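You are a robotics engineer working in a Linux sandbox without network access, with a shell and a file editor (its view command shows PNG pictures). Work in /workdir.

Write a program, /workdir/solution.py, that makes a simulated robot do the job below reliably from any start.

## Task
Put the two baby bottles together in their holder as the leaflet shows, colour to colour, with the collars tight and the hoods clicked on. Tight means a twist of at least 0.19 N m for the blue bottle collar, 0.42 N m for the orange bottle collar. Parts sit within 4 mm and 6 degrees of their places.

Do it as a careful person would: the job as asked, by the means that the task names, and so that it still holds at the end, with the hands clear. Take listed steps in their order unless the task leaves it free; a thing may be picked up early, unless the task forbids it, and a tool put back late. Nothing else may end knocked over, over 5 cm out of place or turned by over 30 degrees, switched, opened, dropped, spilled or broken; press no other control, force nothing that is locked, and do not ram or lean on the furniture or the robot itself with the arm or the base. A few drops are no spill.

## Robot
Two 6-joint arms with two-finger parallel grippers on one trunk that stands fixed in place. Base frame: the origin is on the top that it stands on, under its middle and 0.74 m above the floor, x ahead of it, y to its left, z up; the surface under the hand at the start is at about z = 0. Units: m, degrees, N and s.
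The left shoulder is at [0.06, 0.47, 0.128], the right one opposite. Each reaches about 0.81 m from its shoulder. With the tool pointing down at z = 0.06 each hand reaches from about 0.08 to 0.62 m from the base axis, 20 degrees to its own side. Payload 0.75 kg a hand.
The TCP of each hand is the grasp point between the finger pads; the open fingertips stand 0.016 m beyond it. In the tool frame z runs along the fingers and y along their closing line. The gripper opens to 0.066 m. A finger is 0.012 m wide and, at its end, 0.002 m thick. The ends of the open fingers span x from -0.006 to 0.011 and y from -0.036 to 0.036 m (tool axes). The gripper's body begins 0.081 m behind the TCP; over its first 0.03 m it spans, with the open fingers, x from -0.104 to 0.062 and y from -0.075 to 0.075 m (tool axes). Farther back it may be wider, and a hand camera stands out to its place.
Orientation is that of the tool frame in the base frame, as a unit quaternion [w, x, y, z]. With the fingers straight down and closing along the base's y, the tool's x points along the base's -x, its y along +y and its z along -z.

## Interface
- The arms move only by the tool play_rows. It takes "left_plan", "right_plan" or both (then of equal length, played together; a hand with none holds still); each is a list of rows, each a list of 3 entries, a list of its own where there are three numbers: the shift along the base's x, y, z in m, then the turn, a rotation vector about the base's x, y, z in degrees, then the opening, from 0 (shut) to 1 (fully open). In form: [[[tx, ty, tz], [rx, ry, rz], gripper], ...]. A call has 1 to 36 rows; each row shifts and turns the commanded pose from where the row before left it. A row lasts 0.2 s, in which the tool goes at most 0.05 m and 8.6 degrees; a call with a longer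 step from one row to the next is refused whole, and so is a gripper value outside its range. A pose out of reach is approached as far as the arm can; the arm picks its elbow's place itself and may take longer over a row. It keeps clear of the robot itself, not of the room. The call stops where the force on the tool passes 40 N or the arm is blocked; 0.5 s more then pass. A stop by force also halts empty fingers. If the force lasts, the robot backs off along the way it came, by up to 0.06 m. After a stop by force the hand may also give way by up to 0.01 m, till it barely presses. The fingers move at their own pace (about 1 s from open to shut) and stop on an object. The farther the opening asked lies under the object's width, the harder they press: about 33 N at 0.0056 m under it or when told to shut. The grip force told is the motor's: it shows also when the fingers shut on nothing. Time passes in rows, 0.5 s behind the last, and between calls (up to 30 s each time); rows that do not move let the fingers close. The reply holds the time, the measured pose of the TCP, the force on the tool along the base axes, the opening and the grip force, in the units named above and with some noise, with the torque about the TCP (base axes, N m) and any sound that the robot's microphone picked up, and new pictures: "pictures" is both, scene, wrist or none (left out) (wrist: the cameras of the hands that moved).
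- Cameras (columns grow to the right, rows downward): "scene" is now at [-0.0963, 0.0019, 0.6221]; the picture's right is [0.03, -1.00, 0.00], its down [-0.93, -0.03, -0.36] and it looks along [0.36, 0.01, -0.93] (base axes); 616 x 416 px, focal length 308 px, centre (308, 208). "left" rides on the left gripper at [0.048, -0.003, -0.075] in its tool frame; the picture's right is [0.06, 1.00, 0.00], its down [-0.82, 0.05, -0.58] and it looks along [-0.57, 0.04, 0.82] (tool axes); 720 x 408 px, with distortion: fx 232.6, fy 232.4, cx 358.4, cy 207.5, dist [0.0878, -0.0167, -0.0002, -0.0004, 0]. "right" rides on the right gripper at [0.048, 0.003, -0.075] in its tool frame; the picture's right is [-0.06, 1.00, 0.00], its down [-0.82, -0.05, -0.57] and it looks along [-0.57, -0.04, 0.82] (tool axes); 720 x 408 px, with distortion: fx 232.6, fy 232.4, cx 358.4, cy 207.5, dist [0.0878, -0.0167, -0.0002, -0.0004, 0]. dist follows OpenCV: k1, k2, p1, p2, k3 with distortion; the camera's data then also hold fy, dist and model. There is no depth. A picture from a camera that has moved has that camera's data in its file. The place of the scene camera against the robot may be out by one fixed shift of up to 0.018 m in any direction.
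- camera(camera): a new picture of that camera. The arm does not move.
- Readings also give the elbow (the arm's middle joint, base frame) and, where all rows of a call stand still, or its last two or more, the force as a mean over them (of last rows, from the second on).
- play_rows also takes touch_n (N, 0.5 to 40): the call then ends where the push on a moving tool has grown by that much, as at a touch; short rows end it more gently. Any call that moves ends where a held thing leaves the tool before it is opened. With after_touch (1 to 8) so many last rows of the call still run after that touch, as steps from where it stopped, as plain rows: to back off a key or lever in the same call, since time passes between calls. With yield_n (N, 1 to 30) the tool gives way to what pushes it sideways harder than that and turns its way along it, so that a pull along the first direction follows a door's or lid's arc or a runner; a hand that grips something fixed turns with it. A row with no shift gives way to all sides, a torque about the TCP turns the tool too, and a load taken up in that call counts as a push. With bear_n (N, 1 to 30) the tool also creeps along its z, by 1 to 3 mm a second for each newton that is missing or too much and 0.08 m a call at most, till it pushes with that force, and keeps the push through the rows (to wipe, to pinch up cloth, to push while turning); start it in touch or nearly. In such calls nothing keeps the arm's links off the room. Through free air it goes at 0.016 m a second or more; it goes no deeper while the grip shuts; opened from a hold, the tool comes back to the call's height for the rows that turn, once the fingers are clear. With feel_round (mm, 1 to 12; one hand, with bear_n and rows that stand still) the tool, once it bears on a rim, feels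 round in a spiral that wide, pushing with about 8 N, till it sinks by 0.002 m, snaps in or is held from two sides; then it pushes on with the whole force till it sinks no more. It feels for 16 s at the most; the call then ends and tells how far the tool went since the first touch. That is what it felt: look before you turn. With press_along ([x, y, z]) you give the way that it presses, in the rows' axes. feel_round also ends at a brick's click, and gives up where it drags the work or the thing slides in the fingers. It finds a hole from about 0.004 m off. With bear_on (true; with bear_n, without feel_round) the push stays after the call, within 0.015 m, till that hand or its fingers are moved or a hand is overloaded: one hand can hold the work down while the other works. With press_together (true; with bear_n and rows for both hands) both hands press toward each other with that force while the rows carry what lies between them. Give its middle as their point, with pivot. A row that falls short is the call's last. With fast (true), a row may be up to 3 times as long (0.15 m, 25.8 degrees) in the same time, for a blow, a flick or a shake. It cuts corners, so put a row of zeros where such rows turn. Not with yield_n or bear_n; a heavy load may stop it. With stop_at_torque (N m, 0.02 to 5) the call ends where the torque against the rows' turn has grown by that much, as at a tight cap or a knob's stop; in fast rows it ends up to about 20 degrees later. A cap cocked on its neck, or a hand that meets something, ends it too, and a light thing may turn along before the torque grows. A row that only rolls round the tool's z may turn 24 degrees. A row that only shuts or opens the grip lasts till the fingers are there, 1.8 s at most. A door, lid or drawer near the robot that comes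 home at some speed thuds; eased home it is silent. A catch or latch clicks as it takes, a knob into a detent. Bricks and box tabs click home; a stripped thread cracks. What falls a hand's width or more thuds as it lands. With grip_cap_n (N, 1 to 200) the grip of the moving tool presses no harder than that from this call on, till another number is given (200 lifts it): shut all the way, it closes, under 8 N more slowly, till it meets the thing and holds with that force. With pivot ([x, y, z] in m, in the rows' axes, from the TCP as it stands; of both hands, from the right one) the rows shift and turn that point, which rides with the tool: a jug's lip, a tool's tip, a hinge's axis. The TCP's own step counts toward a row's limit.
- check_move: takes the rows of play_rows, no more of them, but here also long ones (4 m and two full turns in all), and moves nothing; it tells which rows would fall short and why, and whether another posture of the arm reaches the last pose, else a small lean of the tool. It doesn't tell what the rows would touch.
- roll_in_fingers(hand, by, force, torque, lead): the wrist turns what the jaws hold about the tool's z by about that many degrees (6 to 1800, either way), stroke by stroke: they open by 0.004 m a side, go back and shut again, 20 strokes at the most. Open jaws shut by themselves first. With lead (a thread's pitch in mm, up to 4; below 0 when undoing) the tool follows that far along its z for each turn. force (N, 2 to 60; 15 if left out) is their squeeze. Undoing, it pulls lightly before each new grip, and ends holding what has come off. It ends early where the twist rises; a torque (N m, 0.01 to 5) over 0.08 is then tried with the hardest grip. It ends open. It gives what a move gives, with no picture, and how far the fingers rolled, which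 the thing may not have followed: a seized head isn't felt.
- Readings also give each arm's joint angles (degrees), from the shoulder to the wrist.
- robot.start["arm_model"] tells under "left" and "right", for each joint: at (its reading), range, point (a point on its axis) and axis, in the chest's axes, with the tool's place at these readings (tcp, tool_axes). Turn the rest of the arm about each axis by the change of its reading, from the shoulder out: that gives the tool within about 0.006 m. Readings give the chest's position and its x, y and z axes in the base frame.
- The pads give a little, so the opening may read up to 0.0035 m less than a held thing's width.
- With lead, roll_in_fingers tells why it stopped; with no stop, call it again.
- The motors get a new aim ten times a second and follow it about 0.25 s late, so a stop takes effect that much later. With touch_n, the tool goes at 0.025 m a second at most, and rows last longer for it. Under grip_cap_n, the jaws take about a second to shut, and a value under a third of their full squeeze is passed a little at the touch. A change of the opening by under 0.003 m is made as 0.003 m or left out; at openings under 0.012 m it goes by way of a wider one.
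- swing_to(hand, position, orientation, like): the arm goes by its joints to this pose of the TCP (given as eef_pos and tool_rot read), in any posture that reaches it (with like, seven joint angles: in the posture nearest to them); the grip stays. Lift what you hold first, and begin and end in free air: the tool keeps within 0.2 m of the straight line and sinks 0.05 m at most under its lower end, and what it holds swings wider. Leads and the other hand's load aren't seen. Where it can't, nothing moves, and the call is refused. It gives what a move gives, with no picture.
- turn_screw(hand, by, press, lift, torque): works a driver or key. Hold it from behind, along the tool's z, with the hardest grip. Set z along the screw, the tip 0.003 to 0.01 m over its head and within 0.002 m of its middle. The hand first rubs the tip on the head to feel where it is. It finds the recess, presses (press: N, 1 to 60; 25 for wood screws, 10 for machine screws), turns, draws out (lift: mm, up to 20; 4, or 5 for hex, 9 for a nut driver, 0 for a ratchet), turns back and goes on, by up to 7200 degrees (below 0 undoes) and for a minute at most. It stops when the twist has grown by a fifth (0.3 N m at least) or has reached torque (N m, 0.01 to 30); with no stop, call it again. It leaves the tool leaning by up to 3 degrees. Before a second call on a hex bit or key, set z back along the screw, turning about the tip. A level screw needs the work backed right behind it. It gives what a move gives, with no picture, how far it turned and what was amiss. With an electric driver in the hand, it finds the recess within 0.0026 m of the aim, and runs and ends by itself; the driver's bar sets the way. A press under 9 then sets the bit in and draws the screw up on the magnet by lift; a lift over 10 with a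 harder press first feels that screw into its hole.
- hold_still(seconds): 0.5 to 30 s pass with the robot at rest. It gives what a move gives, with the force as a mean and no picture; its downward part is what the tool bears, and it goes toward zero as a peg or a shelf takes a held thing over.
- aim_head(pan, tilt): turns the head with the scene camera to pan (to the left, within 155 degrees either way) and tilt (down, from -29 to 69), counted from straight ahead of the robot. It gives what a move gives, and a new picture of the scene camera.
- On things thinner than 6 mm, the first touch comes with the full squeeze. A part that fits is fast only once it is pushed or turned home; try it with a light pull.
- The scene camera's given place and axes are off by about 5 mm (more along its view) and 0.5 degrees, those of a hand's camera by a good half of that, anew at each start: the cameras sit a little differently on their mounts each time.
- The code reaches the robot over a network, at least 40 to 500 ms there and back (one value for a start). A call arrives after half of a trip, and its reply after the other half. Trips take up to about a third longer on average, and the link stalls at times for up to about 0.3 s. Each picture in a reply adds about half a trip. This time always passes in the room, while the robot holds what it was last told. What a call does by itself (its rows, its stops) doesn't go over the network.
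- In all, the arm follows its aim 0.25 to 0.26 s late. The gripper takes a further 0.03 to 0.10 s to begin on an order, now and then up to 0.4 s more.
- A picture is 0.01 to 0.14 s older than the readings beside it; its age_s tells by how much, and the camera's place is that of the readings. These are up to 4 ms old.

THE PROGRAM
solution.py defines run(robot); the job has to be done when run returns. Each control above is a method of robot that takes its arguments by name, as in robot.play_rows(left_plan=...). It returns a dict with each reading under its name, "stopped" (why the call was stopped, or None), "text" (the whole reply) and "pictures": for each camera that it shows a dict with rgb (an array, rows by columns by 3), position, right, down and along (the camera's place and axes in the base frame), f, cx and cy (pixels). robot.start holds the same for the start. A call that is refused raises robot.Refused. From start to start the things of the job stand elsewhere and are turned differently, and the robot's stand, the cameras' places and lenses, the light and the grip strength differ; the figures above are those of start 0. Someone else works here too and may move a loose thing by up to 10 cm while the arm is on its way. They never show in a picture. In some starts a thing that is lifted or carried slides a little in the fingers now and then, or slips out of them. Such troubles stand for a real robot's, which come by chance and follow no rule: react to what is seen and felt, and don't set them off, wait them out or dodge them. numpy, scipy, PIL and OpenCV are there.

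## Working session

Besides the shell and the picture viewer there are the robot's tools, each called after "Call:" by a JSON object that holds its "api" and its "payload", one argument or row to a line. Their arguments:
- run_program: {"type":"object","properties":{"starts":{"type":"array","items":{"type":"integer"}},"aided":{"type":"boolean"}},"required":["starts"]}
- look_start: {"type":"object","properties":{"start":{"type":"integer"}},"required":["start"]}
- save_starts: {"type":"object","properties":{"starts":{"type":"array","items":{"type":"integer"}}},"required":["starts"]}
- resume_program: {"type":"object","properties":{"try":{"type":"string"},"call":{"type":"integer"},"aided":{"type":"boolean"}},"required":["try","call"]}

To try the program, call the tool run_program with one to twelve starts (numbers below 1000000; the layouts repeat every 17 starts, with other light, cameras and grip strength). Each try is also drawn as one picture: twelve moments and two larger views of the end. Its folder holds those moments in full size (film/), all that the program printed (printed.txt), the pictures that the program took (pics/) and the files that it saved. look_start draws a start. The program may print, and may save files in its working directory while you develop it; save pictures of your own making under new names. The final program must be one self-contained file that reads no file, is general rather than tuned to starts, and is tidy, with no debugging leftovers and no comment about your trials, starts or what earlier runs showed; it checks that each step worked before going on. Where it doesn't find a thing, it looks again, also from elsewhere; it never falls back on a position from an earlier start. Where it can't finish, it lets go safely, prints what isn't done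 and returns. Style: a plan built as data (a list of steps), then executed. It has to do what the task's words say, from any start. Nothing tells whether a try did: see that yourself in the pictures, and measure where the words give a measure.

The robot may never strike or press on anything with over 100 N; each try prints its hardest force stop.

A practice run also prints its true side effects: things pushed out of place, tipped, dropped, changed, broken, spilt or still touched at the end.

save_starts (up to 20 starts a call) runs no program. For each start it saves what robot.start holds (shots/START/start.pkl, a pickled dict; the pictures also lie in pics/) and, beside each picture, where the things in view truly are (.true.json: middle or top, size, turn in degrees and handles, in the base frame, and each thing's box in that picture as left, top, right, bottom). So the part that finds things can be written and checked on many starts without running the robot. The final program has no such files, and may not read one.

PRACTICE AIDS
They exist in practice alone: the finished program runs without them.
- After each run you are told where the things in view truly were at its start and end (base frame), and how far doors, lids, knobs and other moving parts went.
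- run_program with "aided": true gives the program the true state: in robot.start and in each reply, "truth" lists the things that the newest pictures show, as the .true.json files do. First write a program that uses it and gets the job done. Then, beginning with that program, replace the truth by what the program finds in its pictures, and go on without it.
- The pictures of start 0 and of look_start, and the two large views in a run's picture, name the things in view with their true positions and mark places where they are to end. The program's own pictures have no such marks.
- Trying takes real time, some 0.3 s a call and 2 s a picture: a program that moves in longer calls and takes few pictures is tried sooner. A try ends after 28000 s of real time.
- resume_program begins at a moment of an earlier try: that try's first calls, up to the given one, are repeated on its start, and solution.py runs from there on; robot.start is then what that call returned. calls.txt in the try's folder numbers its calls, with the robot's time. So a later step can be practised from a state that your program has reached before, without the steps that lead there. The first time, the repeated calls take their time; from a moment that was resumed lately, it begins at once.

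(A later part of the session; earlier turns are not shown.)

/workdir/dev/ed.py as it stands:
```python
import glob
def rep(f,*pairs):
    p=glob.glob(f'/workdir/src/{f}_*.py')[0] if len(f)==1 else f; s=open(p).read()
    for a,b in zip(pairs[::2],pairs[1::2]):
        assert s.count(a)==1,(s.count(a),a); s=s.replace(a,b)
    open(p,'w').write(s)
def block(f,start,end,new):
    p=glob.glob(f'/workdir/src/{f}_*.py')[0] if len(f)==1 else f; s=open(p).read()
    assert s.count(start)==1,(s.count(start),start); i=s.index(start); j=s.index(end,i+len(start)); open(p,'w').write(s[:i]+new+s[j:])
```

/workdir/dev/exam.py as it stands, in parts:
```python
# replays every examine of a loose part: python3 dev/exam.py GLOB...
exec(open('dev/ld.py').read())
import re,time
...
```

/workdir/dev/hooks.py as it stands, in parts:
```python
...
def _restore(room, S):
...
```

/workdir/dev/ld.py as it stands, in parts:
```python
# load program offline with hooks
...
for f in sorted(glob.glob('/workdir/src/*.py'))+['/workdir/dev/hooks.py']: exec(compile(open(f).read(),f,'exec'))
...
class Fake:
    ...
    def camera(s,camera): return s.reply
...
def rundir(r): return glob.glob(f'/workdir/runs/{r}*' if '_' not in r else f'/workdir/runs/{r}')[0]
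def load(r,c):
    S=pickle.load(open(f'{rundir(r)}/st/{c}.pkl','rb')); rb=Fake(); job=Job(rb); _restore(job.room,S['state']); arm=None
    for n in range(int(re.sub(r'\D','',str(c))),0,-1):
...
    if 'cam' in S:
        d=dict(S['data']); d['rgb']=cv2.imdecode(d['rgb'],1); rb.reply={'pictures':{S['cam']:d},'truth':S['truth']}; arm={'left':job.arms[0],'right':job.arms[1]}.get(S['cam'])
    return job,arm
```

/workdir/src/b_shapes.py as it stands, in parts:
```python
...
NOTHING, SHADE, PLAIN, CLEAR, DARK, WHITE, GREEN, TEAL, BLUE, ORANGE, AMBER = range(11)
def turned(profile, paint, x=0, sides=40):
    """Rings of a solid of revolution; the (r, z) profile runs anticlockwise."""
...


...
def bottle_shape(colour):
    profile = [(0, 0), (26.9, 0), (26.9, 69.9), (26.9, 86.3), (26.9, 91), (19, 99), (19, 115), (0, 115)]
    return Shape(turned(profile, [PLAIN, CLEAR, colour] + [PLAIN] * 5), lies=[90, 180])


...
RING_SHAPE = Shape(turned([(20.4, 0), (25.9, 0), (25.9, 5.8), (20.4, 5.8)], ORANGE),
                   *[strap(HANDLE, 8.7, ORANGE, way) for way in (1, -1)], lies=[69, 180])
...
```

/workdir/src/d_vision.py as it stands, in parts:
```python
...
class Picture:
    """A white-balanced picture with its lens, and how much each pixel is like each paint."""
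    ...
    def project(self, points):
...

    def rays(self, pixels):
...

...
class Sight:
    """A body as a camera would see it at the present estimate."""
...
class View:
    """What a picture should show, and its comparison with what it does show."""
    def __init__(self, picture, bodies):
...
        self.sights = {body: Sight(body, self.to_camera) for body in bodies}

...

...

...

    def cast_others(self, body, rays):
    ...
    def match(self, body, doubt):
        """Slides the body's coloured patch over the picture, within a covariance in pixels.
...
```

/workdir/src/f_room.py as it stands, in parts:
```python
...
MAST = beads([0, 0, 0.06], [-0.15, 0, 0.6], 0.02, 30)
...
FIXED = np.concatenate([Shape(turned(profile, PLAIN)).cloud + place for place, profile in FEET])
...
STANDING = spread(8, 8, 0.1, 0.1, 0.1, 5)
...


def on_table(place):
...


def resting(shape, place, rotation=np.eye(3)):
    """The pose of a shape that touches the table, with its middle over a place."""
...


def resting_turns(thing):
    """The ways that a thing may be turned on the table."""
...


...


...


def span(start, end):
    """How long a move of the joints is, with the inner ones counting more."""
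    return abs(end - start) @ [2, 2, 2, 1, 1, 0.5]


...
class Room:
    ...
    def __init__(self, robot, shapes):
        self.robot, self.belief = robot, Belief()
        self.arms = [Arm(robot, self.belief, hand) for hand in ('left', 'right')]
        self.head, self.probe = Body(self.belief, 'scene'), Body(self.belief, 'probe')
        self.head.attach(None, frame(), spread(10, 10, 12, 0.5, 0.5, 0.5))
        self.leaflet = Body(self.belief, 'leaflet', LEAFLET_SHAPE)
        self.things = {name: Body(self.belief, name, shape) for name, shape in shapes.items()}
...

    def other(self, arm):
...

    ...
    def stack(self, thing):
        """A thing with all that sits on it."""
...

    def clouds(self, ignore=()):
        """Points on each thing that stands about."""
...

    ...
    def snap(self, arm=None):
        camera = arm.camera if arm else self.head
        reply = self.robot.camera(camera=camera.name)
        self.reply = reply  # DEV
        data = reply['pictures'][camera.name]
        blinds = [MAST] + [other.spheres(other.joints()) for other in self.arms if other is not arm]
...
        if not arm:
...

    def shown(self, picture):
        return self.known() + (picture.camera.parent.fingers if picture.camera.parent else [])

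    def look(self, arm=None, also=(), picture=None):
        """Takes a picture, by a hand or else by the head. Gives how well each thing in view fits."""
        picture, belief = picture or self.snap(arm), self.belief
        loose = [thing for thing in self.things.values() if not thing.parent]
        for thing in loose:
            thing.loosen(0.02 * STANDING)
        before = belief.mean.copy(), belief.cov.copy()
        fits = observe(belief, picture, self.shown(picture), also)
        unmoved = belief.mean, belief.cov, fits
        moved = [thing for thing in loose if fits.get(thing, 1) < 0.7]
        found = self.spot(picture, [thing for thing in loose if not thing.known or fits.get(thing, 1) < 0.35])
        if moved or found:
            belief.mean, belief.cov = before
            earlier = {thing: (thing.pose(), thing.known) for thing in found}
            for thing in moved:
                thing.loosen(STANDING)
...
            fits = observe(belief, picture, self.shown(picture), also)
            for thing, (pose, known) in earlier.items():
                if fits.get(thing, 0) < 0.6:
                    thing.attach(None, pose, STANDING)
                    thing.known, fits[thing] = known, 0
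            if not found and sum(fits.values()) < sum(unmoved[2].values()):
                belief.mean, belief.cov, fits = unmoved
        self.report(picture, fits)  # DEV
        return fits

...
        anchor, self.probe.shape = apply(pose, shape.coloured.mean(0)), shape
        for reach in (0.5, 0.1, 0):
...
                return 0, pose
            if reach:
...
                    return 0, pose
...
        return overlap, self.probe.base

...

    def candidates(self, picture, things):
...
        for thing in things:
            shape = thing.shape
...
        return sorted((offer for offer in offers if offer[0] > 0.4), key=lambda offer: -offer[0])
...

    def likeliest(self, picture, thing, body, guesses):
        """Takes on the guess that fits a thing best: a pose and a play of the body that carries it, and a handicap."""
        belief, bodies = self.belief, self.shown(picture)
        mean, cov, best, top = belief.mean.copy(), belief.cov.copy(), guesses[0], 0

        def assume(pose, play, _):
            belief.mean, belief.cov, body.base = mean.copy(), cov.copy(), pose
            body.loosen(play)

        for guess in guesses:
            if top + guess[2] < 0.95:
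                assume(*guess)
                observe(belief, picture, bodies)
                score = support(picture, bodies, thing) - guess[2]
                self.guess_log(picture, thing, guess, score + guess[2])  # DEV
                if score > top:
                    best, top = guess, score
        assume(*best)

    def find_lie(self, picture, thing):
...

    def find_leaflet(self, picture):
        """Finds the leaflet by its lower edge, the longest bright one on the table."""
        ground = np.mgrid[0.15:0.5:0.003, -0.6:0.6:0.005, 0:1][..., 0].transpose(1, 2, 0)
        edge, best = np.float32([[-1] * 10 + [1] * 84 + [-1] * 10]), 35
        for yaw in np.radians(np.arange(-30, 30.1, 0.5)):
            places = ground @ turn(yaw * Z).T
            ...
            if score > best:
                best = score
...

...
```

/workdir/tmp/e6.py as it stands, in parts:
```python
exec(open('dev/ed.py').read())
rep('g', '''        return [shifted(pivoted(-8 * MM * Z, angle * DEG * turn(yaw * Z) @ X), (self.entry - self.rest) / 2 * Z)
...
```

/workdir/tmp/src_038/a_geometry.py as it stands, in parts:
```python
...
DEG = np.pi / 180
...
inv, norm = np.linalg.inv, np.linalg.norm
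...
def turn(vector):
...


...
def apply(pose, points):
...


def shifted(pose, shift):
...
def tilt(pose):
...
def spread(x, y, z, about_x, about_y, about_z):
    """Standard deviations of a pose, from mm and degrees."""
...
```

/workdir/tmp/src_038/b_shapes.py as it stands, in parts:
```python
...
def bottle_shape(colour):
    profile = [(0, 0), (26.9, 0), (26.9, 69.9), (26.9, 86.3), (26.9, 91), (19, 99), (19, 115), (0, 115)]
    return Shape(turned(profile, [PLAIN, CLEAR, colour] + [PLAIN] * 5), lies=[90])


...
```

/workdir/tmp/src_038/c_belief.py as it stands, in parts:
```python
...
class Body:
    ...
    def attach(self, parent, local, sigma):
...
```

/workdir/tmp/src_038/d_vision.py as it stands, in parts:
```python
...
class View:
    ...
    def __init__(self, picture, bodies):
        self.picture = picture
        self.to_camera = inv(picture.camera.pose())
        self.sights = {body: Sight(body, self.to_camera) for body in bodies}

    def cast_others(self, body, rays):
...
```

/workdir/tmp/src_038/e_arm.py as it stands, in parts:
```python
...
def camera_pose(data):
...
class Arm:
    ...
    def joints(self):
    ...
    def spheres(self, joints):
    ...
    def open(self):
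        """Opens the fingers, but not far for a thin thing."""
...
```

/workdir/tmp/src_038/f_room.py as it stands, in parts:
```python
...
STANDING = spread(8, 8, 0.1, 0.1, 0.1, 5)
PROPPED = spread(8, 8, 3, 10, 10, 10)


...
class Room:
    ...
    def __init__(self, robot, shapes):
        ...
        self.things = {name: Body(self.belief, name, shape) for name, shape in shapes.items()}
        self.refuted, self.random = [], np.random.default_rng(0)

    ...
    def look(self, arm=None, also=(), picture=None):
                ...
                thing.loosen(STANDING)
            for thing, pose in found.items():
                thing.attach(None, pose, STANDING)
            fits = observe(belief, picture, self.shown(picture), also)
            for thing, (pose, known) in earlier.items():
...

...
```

View /workdir/tmp/m.png

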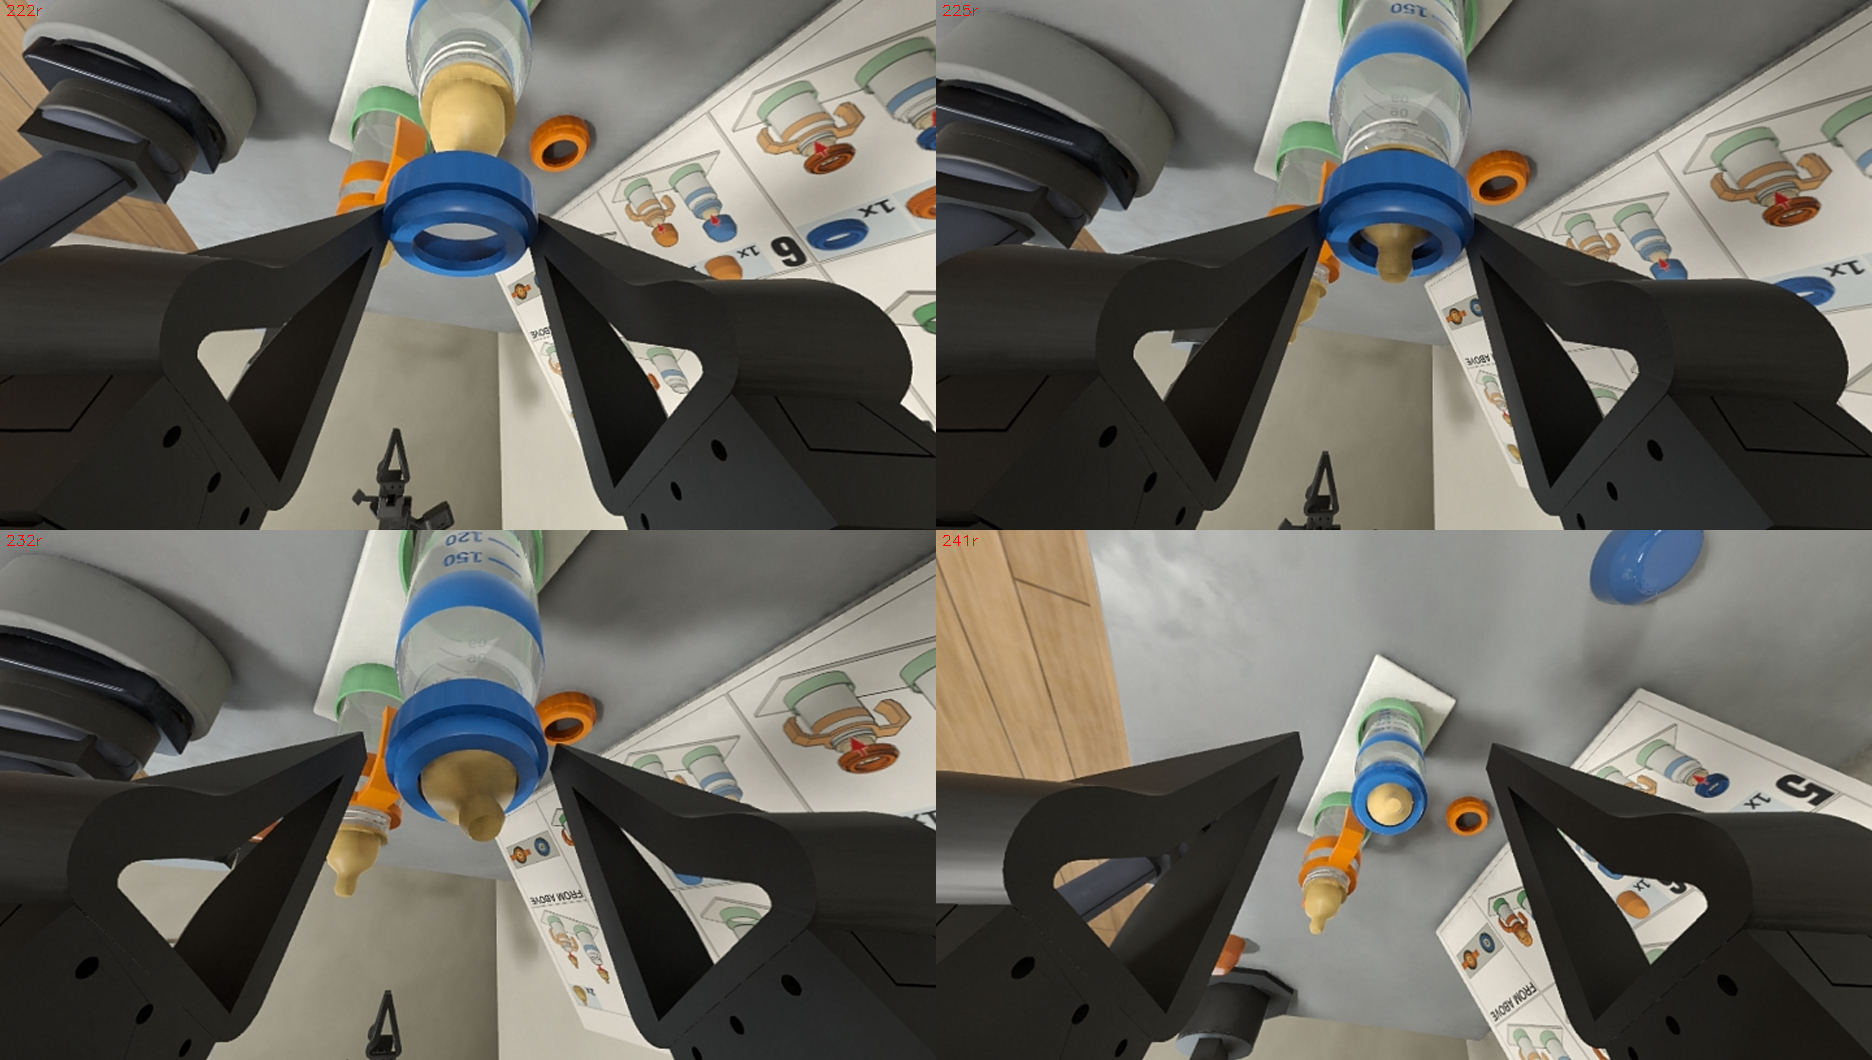

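```bash
cd /workdir && export OMP_NUM_THREADS=1 OPENBLAS_NUM_THREADS=1
cat > tmp/e1.py <<'E'
exec(open('dev/ed.py').read())
rep('b',"[PLAIN] * 5), lies=[90])","[PLAIN] * 5), lies=[90, 180])")
rep('f',"PROPPED = spread(8, 8, 3, 10, 10, 10)\n","PERCHED = spread(3, 3, 3, 12, 12, 12)\n",
'''def span(start, end):''','''def any_turns(shape):
    """A coarse set of all the ways that a shape may be turned."""
    for lean in np.radians(range(0, 181, 20)):
        for yaw in np.linspace(0, 2 * np.pi, int(16 * np.sin(lean)) + 1, endpoint=False):
            for roll in np.radians(range(0, 180 if shape is RING_SHAPE else 1, 20)):
                yield turn(yaw * Z) @ turn(lean * X) @ turn(roll * Z)


def crossing(views, pixels, height):
    """The point nearest to the rays through some pixels; what they leave open is settled by a height."""
    matrix, vector = 1e-5 * np.outer(Z, Z), 1e-5 * height * Z
    for view, pixel in zip(views, pixels):
        ray = view.picture.rays(pixel)[0] @ view.to_camera[:3, :3]
        across = np.eye(3) - np.outer(ray, ray)
        matrix, vector = matrix + across, vector + across @ view.eye
    return np.linalg.solve(matrix, vector)


def span(start, end):''',
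"        self.refuted, self.random = [], np.random.default_rng(0)","        self.overview, self.refuted, self.random = None, [], np.random.default_rng(0)",
'''        if not arm:
            camera.base = camera_pose(data)
        blinds = [MAST] + [other.spheres(other.joints()) for other in self.arms if other is not arm]
        return Picture(data, camera, np.concatenate(blinds))
''','''        blinds = [MAST] + [other.spheres(other.joints()) for other in self.arms if other is not arm]
        picture = Picture(data, camera, np.concatenate(blinds))
        if not arm:
            camera.base, self.overview = camera_pose(data), picture
        return picture
''',
'''            for thing, pose in found.items():
                thing.attach(None, pose, STANDING)
''','''            for thing, (pose, play) in found.items():
                thing.attach(None, pose, play)
''')
block('f','    def try_at(self','    def likeliest(','''    def try_at(self, views, patches, shape, rotation):
        """Puts a shape where patches show it, by one view alone on the table. Gives its overlap and that pose."""
        pose, pixels, overlap = resting(shape, (0, 0), rotation), [patch.mean(0) for patch in patches], 0
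        anchor, self.probe.shape = apply(pose, shape.coloured.mean(0)), shape
        for reach in (0.5, 0.1, 0):
            place = crossing(views, pixels, anchor[2])
            self.probe.base = shifted(pose, place - anchor)
            if norm(place - views[0].eye) < 0.05 or not on_table(self.probe.place()):
                return 0, pose
            if reach:
                matches = [view.match(self.probe, (reach * shape.radius * view.scale(place)) ** 2 * np.eye(2))
                           for view in views]
                if not all(match and match[0] >= 0.2 for match in matches):
                    return 0, pose
                overlap = np.mean([match[0] for match in matches])
                pixels = [pixel + match[1] for pixel, match in zip(pixels, matches)]
        return overlap, self.probe.base

    def perches(self, views, shape, ignore):
        """How a shape may rest on other things, by patches that show in two views, as (overlap, pose)."""
        props, offers = cKDTree(np.concatenate([FIXED] + self.clouds([self.leaflet, *ignore]))), []
        width = np.ptp(shape.coloured[:, 1])
        for patches in itertools.product(*[view.strays(shape.colour) for view in views]):
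            place = crossing(views, [patch.mean(0) for patch in patches], 0)
            if place[2] > 0 and props.query(place)[0] < shape.radius + 0.01 and all(
                    view.agrees(patch, place, width) for view, patch in zip(views, patches)):
                offers += [self.try_at(views, patches, shape, rotation) for rotation in any_turns(shape)]
        return sorted(offers, key=lambda offer: -offer[0])[:12]

    def candidates(self, picture, things):
        """Where things may lie, by coloured patches that nothing else explains, as (overlap, pose, play, thing)."""
        absent, offers = [part for thing in things for part in self.stack(thing)], []
        views = [View(each, [body for body in self.shown(each) if body not in absent])
                 for each in (picture, self.overview)]
        for thing in things:
            shape = thing.shape
            offers += [(*self.try_at(views[:1], [patch], shape, rotation), STANDING, thing)
                       for patch in views[0].strays(shape.colour, (PLAIN, CLEAR)) for rotation in resting_turns(thing)]
            if thing.doubtful and len(shape.lies) and picture is not self.overview:
                offers += [(*offer, PERCHED, thing) for offer in self.perches(views, shape, absent)]
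        return sorted((offer for offer in offers if offer[0] > 0.4), key=lambda offer: -offer[0])

    def spot(self, picture, things):
        """Looks for things at places that are free. Gives their poses and plays."""
        absent = [part for thing in things for part in self.stack(thing)] + [arm.held for arm in self.arms]
        found = {}
        for overlap, pose, play, thing in self.candidates(picture, things) if things else []:
            if thing not in found:
                taken = [MAST[:1, :3]] + [[place] for shape, place in self.refuted if shape is thing.shape]
                taken += [apply(found[other][0], other.shape.cloud) for other in found]
                if play is STANDING or overlap < 0.65:
                    taken += self.clouds(absent + [self.things['holder']] * thing.doubtful)
                apart = np.concatenate(taken) - apply(pose, thing.shape.coloured.mean(0))
                if norm(apart[:, :2], axis=1).min() > 0.015:
                    found[thing] = pose, play
        return found

''')
block('f','    def find_lie(self, picture, thing):','    def find_leaflet(','''    def find_lie(self, picture, thing):
        """Finds how a loose thing lies near where it is thought to be. Tells whether that is otherwise."""
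        thought, marks, guesses = thing.pose(), thing.shape.middle + [[0, 0, 0], [0, 0, 0.03]], []
        for _, pose, play, _ in self.candidates(picture, [thing]):
            alike = [guess[0] for guess in guesses if guess[1] is play and abs(tilt(guess[0]) - tilt(pose)) < DEG]
            new = all(norm(apply(pose - other, marks)) > 0.012 for other in alike)
            if new and len(alike) < 4 and norm(apply(pose - thought, marks[0])[:2]) < 0.12:
                guesses.append((pose, play, 0.05 if play is STANDING else 0.17))
        thing.attach(None, thought, np.zeros(6))
        self.likeliest(picture, thing, thing, [(thought, STANDING, 0), (thought, PERCHED, 0.12)] + guesses)
        return thing.base is not thought

''')
rep('d','''        self.picture = picture
        self.to_camera = inv(picture.camera.pose())
        self.sights = {body: Sight(body, self.to_camera) for body in bodies}
''','''        self.picture, self.eye, self.to_camera = picture, picture.camera.place(), inv(picture.camera.pose())
        self.sights = {body: Sight(body, self.to_camera) for body in bodies}

    def scale(self, place):
        """Pixels to the metre at a place."""
        return self.picture.focal[0] / norm(place - self.eye)

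    def agrees(self, patch, place, width):
        """Whether a patch may be that of a thing so wide at a place."""
        off = norm(self.picture.project(apply(self.to_camera, place)) - patch.mean(0))
        return off / 0.4 < width * self.scale(place) < np.ptp(patch, axis=0).max() / 0.6

    def strays(self, colour, hiding=()):
        """The patches of a colour that lie mostly where neither that nor a hiding paint should show."""
        return [patch for patch in self.picture.patches(colour)
                if np.isin(self.cast_others(None, self.picture.rays(patch))[1], (colour, *hiding)).mean() < 0.5]
''')
rep('dev/ld.py',"    if 'cam' in S:\n","""    for n in range(int(re.sub(r'\\D','',str(c))),0,-1):
        if os.path.exists(f'{rundir(r)}/st/{n}.pkl'):
            H=pickle.load(open(f'{rundir(r)}/st/{n}.pkl','rb'))
            if H['cam']=='scene':
                _restore(job.room,H['state']); rb.reply={'pictures':{'scene':dict(H['data'],rgb=cv2.imdecode(H['data']['rgb'],1))}}; job.room.snap(); _restore(job.room,S['state']); break
    if 'cam' in S:
""","import glob,sys,os,pickle","import glob,sys,os,pickle,re")
E
python3 tmp/e1.py; (python3 dev/exam.py 037_start18 037_start20 037_start23 > tmp/o1.txt &  python3 dev/exam.py 038_start2[4-8] > tmp/o2.txt; wait); cat tmp/o1.txt tmp/o2.txt | cut -c5-
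```

```text
start18 150 blue teat was 0.7544 now 1.0 tilt 144 (33, [5.0, -12.0, -19.0]) 9 s
start18 164 blue teat was 0.6102 now 1.0 tilt 147 (33, [-1.0, -14.0, -19.0]) 10 s
start18 181 blue teat was 0.7833 now 1.0 tilt 147 (33, [5.0, -11.0, -19.0]) 10 s
start18 208 blue teat was 0.9836 now 0.98 tilt 132 (28, [3.0, -16.0, -21.0]) 5 s
start18 230 blue teat was 0.75 now 1.0 tilt 17 (15, [2.0, 0.0, -1.0]) 10 s
start18 249 blue teat was 0.7869 now 0.81 tilt 111 (15, [0.0, -10.0, -11.0]) 10 s
start20 116 orange bottle was 0.5179 now 0.65 tilt 0 (12, [8.0, 1.0, -10.0]) 91 s
start20 130 handle ring was 0 now 0.49 tilt 60 (60, [2.0, -1.0, -1.0]) 36 s
start20 144 orange bottle was 0 now 0 tilt 90 (12, [13.0, -46.0, -40.0]) 82 s
start20 149 handle ring was 0 now 0 tilt 69 (51, [86.0, 72.0, -62.0]) 10 s
start20 163 orange bottle was 0.55 now 0 tilt 90 (14, [-23.0, 63.0, -41.0]) 41 s
start20 177 orange bottle was 0 now 0 tilt 90 (57, [-24.0, 22.0, -35.0]) 35 s
start20 191 orange bottle was 1 now 0.98 tilt 90 (90, [1.0, -0.0, -0.0]) 6 s
start20 196 handle ring was 0.9072 now 0.91 tilt 69 (69, [1.0, 1.0, 0.0]) 27 s
start20 418 blue collar was 0.5 now 0.86 tilt 165 (166, [2.0, 1.0, 2.0]) 8 s
start20 492 blue collar was 0.4712 now 0.84 tilt 165 (166, [2.0, 1.0, 2.0]) 7 s
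start20 566 blue collar was 0.4804 now 0.86 tilt 166 (166, [1.0, 2.0, 2.0]) 7 s
start20 640 blue collar was 0.4608 now 0.88 tilt 165 (166, [1.0, 1.0, 1.0]) 7 s
start20 714 blue collar was 0.4327 now 0.87 tilt 166 (166, [1.0, 1.0, 2.0]) 8 s
start20 788 blue collar was 0.4808 now 0.86 tilt 166 (166, [1.0, 2.0, 2.0]) 8 s
start20 862 blue collar was 0.5048 now 0.89 tilt 165 (166, [1.0, 1.0, 1.0]) 9 s
start23 206 orange teat was 0.9815 now 0.98 tilt 0 (0, [3.0, 0.0, -0.0]) 2 s
start23 564 orange hood was 0.6322 now 0.98 tilt 112 (112, [3.0, 0.0, -0.0]) 7 s
start23 578 orange hood was 0.6092 now 0.99 tilt 112 (112, [3.0, -0.0, -0.0]) 7 s
start23 609 orange hood was 0.7294 now 0.99 tilt 112 (112, [3.0, -0.0, -0.0]) 5 s
start23 627 orange hood was 0.6667 now 1.0 tilt 112 (112, [2.0, -0.0, -0.0]) 5 s
start23 641 orange hood was 0.9157 now 0.98 tilt 112 (112, [3.0, -0.0, -0.0]) 4 s
start23 674 orange hood was 1 now 1.0 tilt 0 (0, [2.0, -1.0, -0.0]) 3 s
start24 142 blue teat was 1 now 1.0 tilt 0 (0, [8.0, 0.0, -0.0]) 5 s
start24 343 blue collar was 0.9896 now 0.99 tilt 0 (0, [7.0, 1.0, -1.0]) 3 s
start24 458 blue collar was 1 now 1.0 tilt 0 (0, [6.0, 2.0, -1.0]) 4 s
start24 556 blue collar was 1 now 1.0 tilt 0 (0, [7.0, 3.0, -1.0]) 3 s
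start24 651 blue collar was 0.9898 now 0.99 tilt 0 (0, [7.0, 3.0, -1.0]) 3 s
start24 768 blue collar was 1 now 1.0 tilt 0 (0, [6.0, 2.0, -1.0]) 3 s
start24 902 blue collar was 1 now 1.0 tilt 0 (0, [7.0, 3.0, -1.0]) 3 s
start25 47 blue bottle was 0.9677 now 1.0 tilt 90 (90, [-15.0, 36.0, -0.0]) 3 s
start25 571 blue hood was 0.9101 now 0.91 tilt 180 (180, [3.0, -0.0, 0.0]) 6 s
start25 603 blue hood was 0.9655 now 0.97 tilt 90 (90, [5.0, -3.0, -0.0]) 2 s
start25 633 blue hood was 0.8415 now 0.81 tilt 0 (0, [5.0, -3.0, 0.0]) 4 s
start26 219 orange teat was 0.09231 now 0.07 tilt 111 (0, [-382.0, 71.0, -124.0]) 8 s
start26 293 orange teat was 0.0625 now 0.06 tilt 111 (0, [-384.0, 72.0, -124.0]) 12 s
start26 338 orange teat was 0 now 0.0 tilt 111 (24, [71.0, 11.0, -121.0]) 4 s
start26 372 orange teat was 0.06557 now 0.07 tilt 111 (0, [-383.0, 72.0, -124.0]) 8 s
start26 417 orange teat was 0 now 0.0 tilt 111 (24, [72.0, 13.0, -121.0]) 9 s
start26 451 orange teat was 0.03279 now 0.05 tilt 111 (0, [-383.0, 72.0, -124.0]) 8 s
start26 496 orange teat was 0 now 0.62 tilt 123 (24, [-6.0, 9.0, -16.0]) 11 s
start26 530 orange teat was 0 now 0 tilt 111 (0, [-384.0, 72.0, -124.0]) 11 s
start26 604 orange teat was 0.3889 now 0.38 tilt 111 (0, [-399.0, 150.0, -124.0]) 5 s
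start26 678 orange teat was 0.07937 now 0.08 tilt 111 (0, [-384.0, 72.0, -124.0]) 10 s
start26 723 orange teat was 0 now 0 tilt 115 (24, [3.0, 20.0, -15.0]) 11 s
start27 169 blue teat was 1 now 1.0 tilt 0 (0, [0.0, -2.0, -0.0]) 5 s
start27 295 blue collar was 0 now 0 tilt 90 (90, [1.0, -3.0, -2.0]) 9 s
start27 333 blue bottle was 0.4878 now 0.49 tilt 90 (90, [-41.0, -17.0, -0.0]) 10 s
start27 338 blue collar was 0 now 0 tilt 90 (90, [1.0, -2.0, -2.0]) 16 s
start27 365 blue bottle was 0.9667 now 0.97 tilt 90 (90, [0.0, -2.0, -0.0]) 8 s
start27 407 blue bottle was 0.9846 now 0.98 tilt 90 (90, [-0.0, -2.0, -0.0]) 14 s
start27 412 blue teat was 0 now 0 tilt 111 (91, [77.0, -14.0, -13.0]) 5 s
start27 444 blue bottle was 1 now 1.0 tilt 90 (90, [0.0, -2.0, -0.0]) 15 s
start27 449 blue collar was 0 now 0.83 tilt 90 (90, [0.0, -2.0, 0.0]) 6 s
start27 514 blue collar was 0 now 0.0 tilt 90 (0, [343.0, -647.0, -101.0]) 8 s
start27 577 blue teat was 0 now 0.0 tilt 0 (0, [23.0, 129.0, -117.0]) 5 s
start27 858 blue teat was 0 now 0.0 tilt 111 (0, [13.0, 138.0, -124.0]) 2 s
start28 90 blue bottle was 1 now 0.43 tilt 0 (12, [5.0, -2.0, -9.0]) 6 s
start28 96 orange bottle was 0 now 0.92 tilt 25 (30, [5.0, 5.0, 0.0]) 7 s
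start28 111 blue bottle was 1 now 1.0 tilt 13 (12, [5.0, -1.0, 1.0]) 7 s
start28 125 blue bottle was 1 now 1.0 tilt 13 (12, [5.0, -1.0, 1.0]) 8 s
start28 139 blue bottle was 0.963 now 0.96 tilt 13 (12, [5.0, -1.0, 1.0]) 7 s
start28 179 orange bottle was 1 now 1.0 tilt 90 (90, [7.0, 39.0, -0.0]) 6 s
start28 216 orange bottle was 0.5455 now 0.9 tilt 180 (180, [6.0, -1.0, -0.0]) 1 s
start28 248 orange bottle was 0.4222 now 0.97 tilt 180 (180, [5.0, -1.0, -0.0]) 2 s
start28 313 orange bottle was 0.4783 now 0.97 tilt 180 (180, [6.0, -2.0, -0.0]) 2 s
start28 349 orange bottle was 0.4348 now 0.93 tilt 180 (180, [6.0, -2.0, -0.0]) 3 s
start28 392 orange bottle was 0.4783 now 0.97 tilt 180 (180, [6.0, -2.0, -0.0]) 2 s
start28 428 orange bottle was 0.4043 now 1.0 tilt 180 (180, [6.0, -2.0, -1.0]) 2 s
start28 471 orange bottle was 0.4444 now 0.97 tilt 180 (180, [6.0, -2.0, -0.0]) 2 s
start28 485 orange bottle was 0.4348 now 0.97 tilt 180 (180, [6.0, -2.0, -0.0]) 3 s
start28 550 orange bottle was 0.4318 now 0.97 tilt 180 (180, [6.0, -2.0, -0.0]) 2 s
start28 564 orange bottle was 0.5 now 0.93 tilt 180 (180, [6.0, -2.0, -0.0]) 2 s
```

```bash
cd /workdir && wc -l src/* && ls tmp | head -50
```

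```text
   83 src/a_geometry.py
   97 src/b_shapes.py
   60 src/c_belief.py
  288 src/d_vision.py
  288 src/e_arm.py
  320 src/f_room.py
  116 src/g_parts.py
  674 src/h_job.py
   42 src/i_plan.py
 1968 total
a.png
b.png
ba1.pkl
e.py
e1.py
e2.py
e3.py
e4.py
e5.py
e6.py
e7.py
f0.png
f003.10.png
f003.12.png
f003.14.png
f003.18.png
f003.19.png
f003.20.png
f003.21.png
f003.22.png
f003.24.png
f003.4.png
f003.5.png
f003.6.png
f003.7.png
f003.8.png
f003.9.png
f004.1.png
f004.10.png
f004.11.png
f004.13.png
f004.2.png
f004.3.png
f004.4.png
f004.5.png
f004.51.png
f004.54.png
f004.56.png
f004.58.png
f004.6.png
f004.60.png
f004.7.png
f004.8.png
f004.9.png
f1.txt
f10.png
f12.png
f13.png
f14.png
f17.png
```

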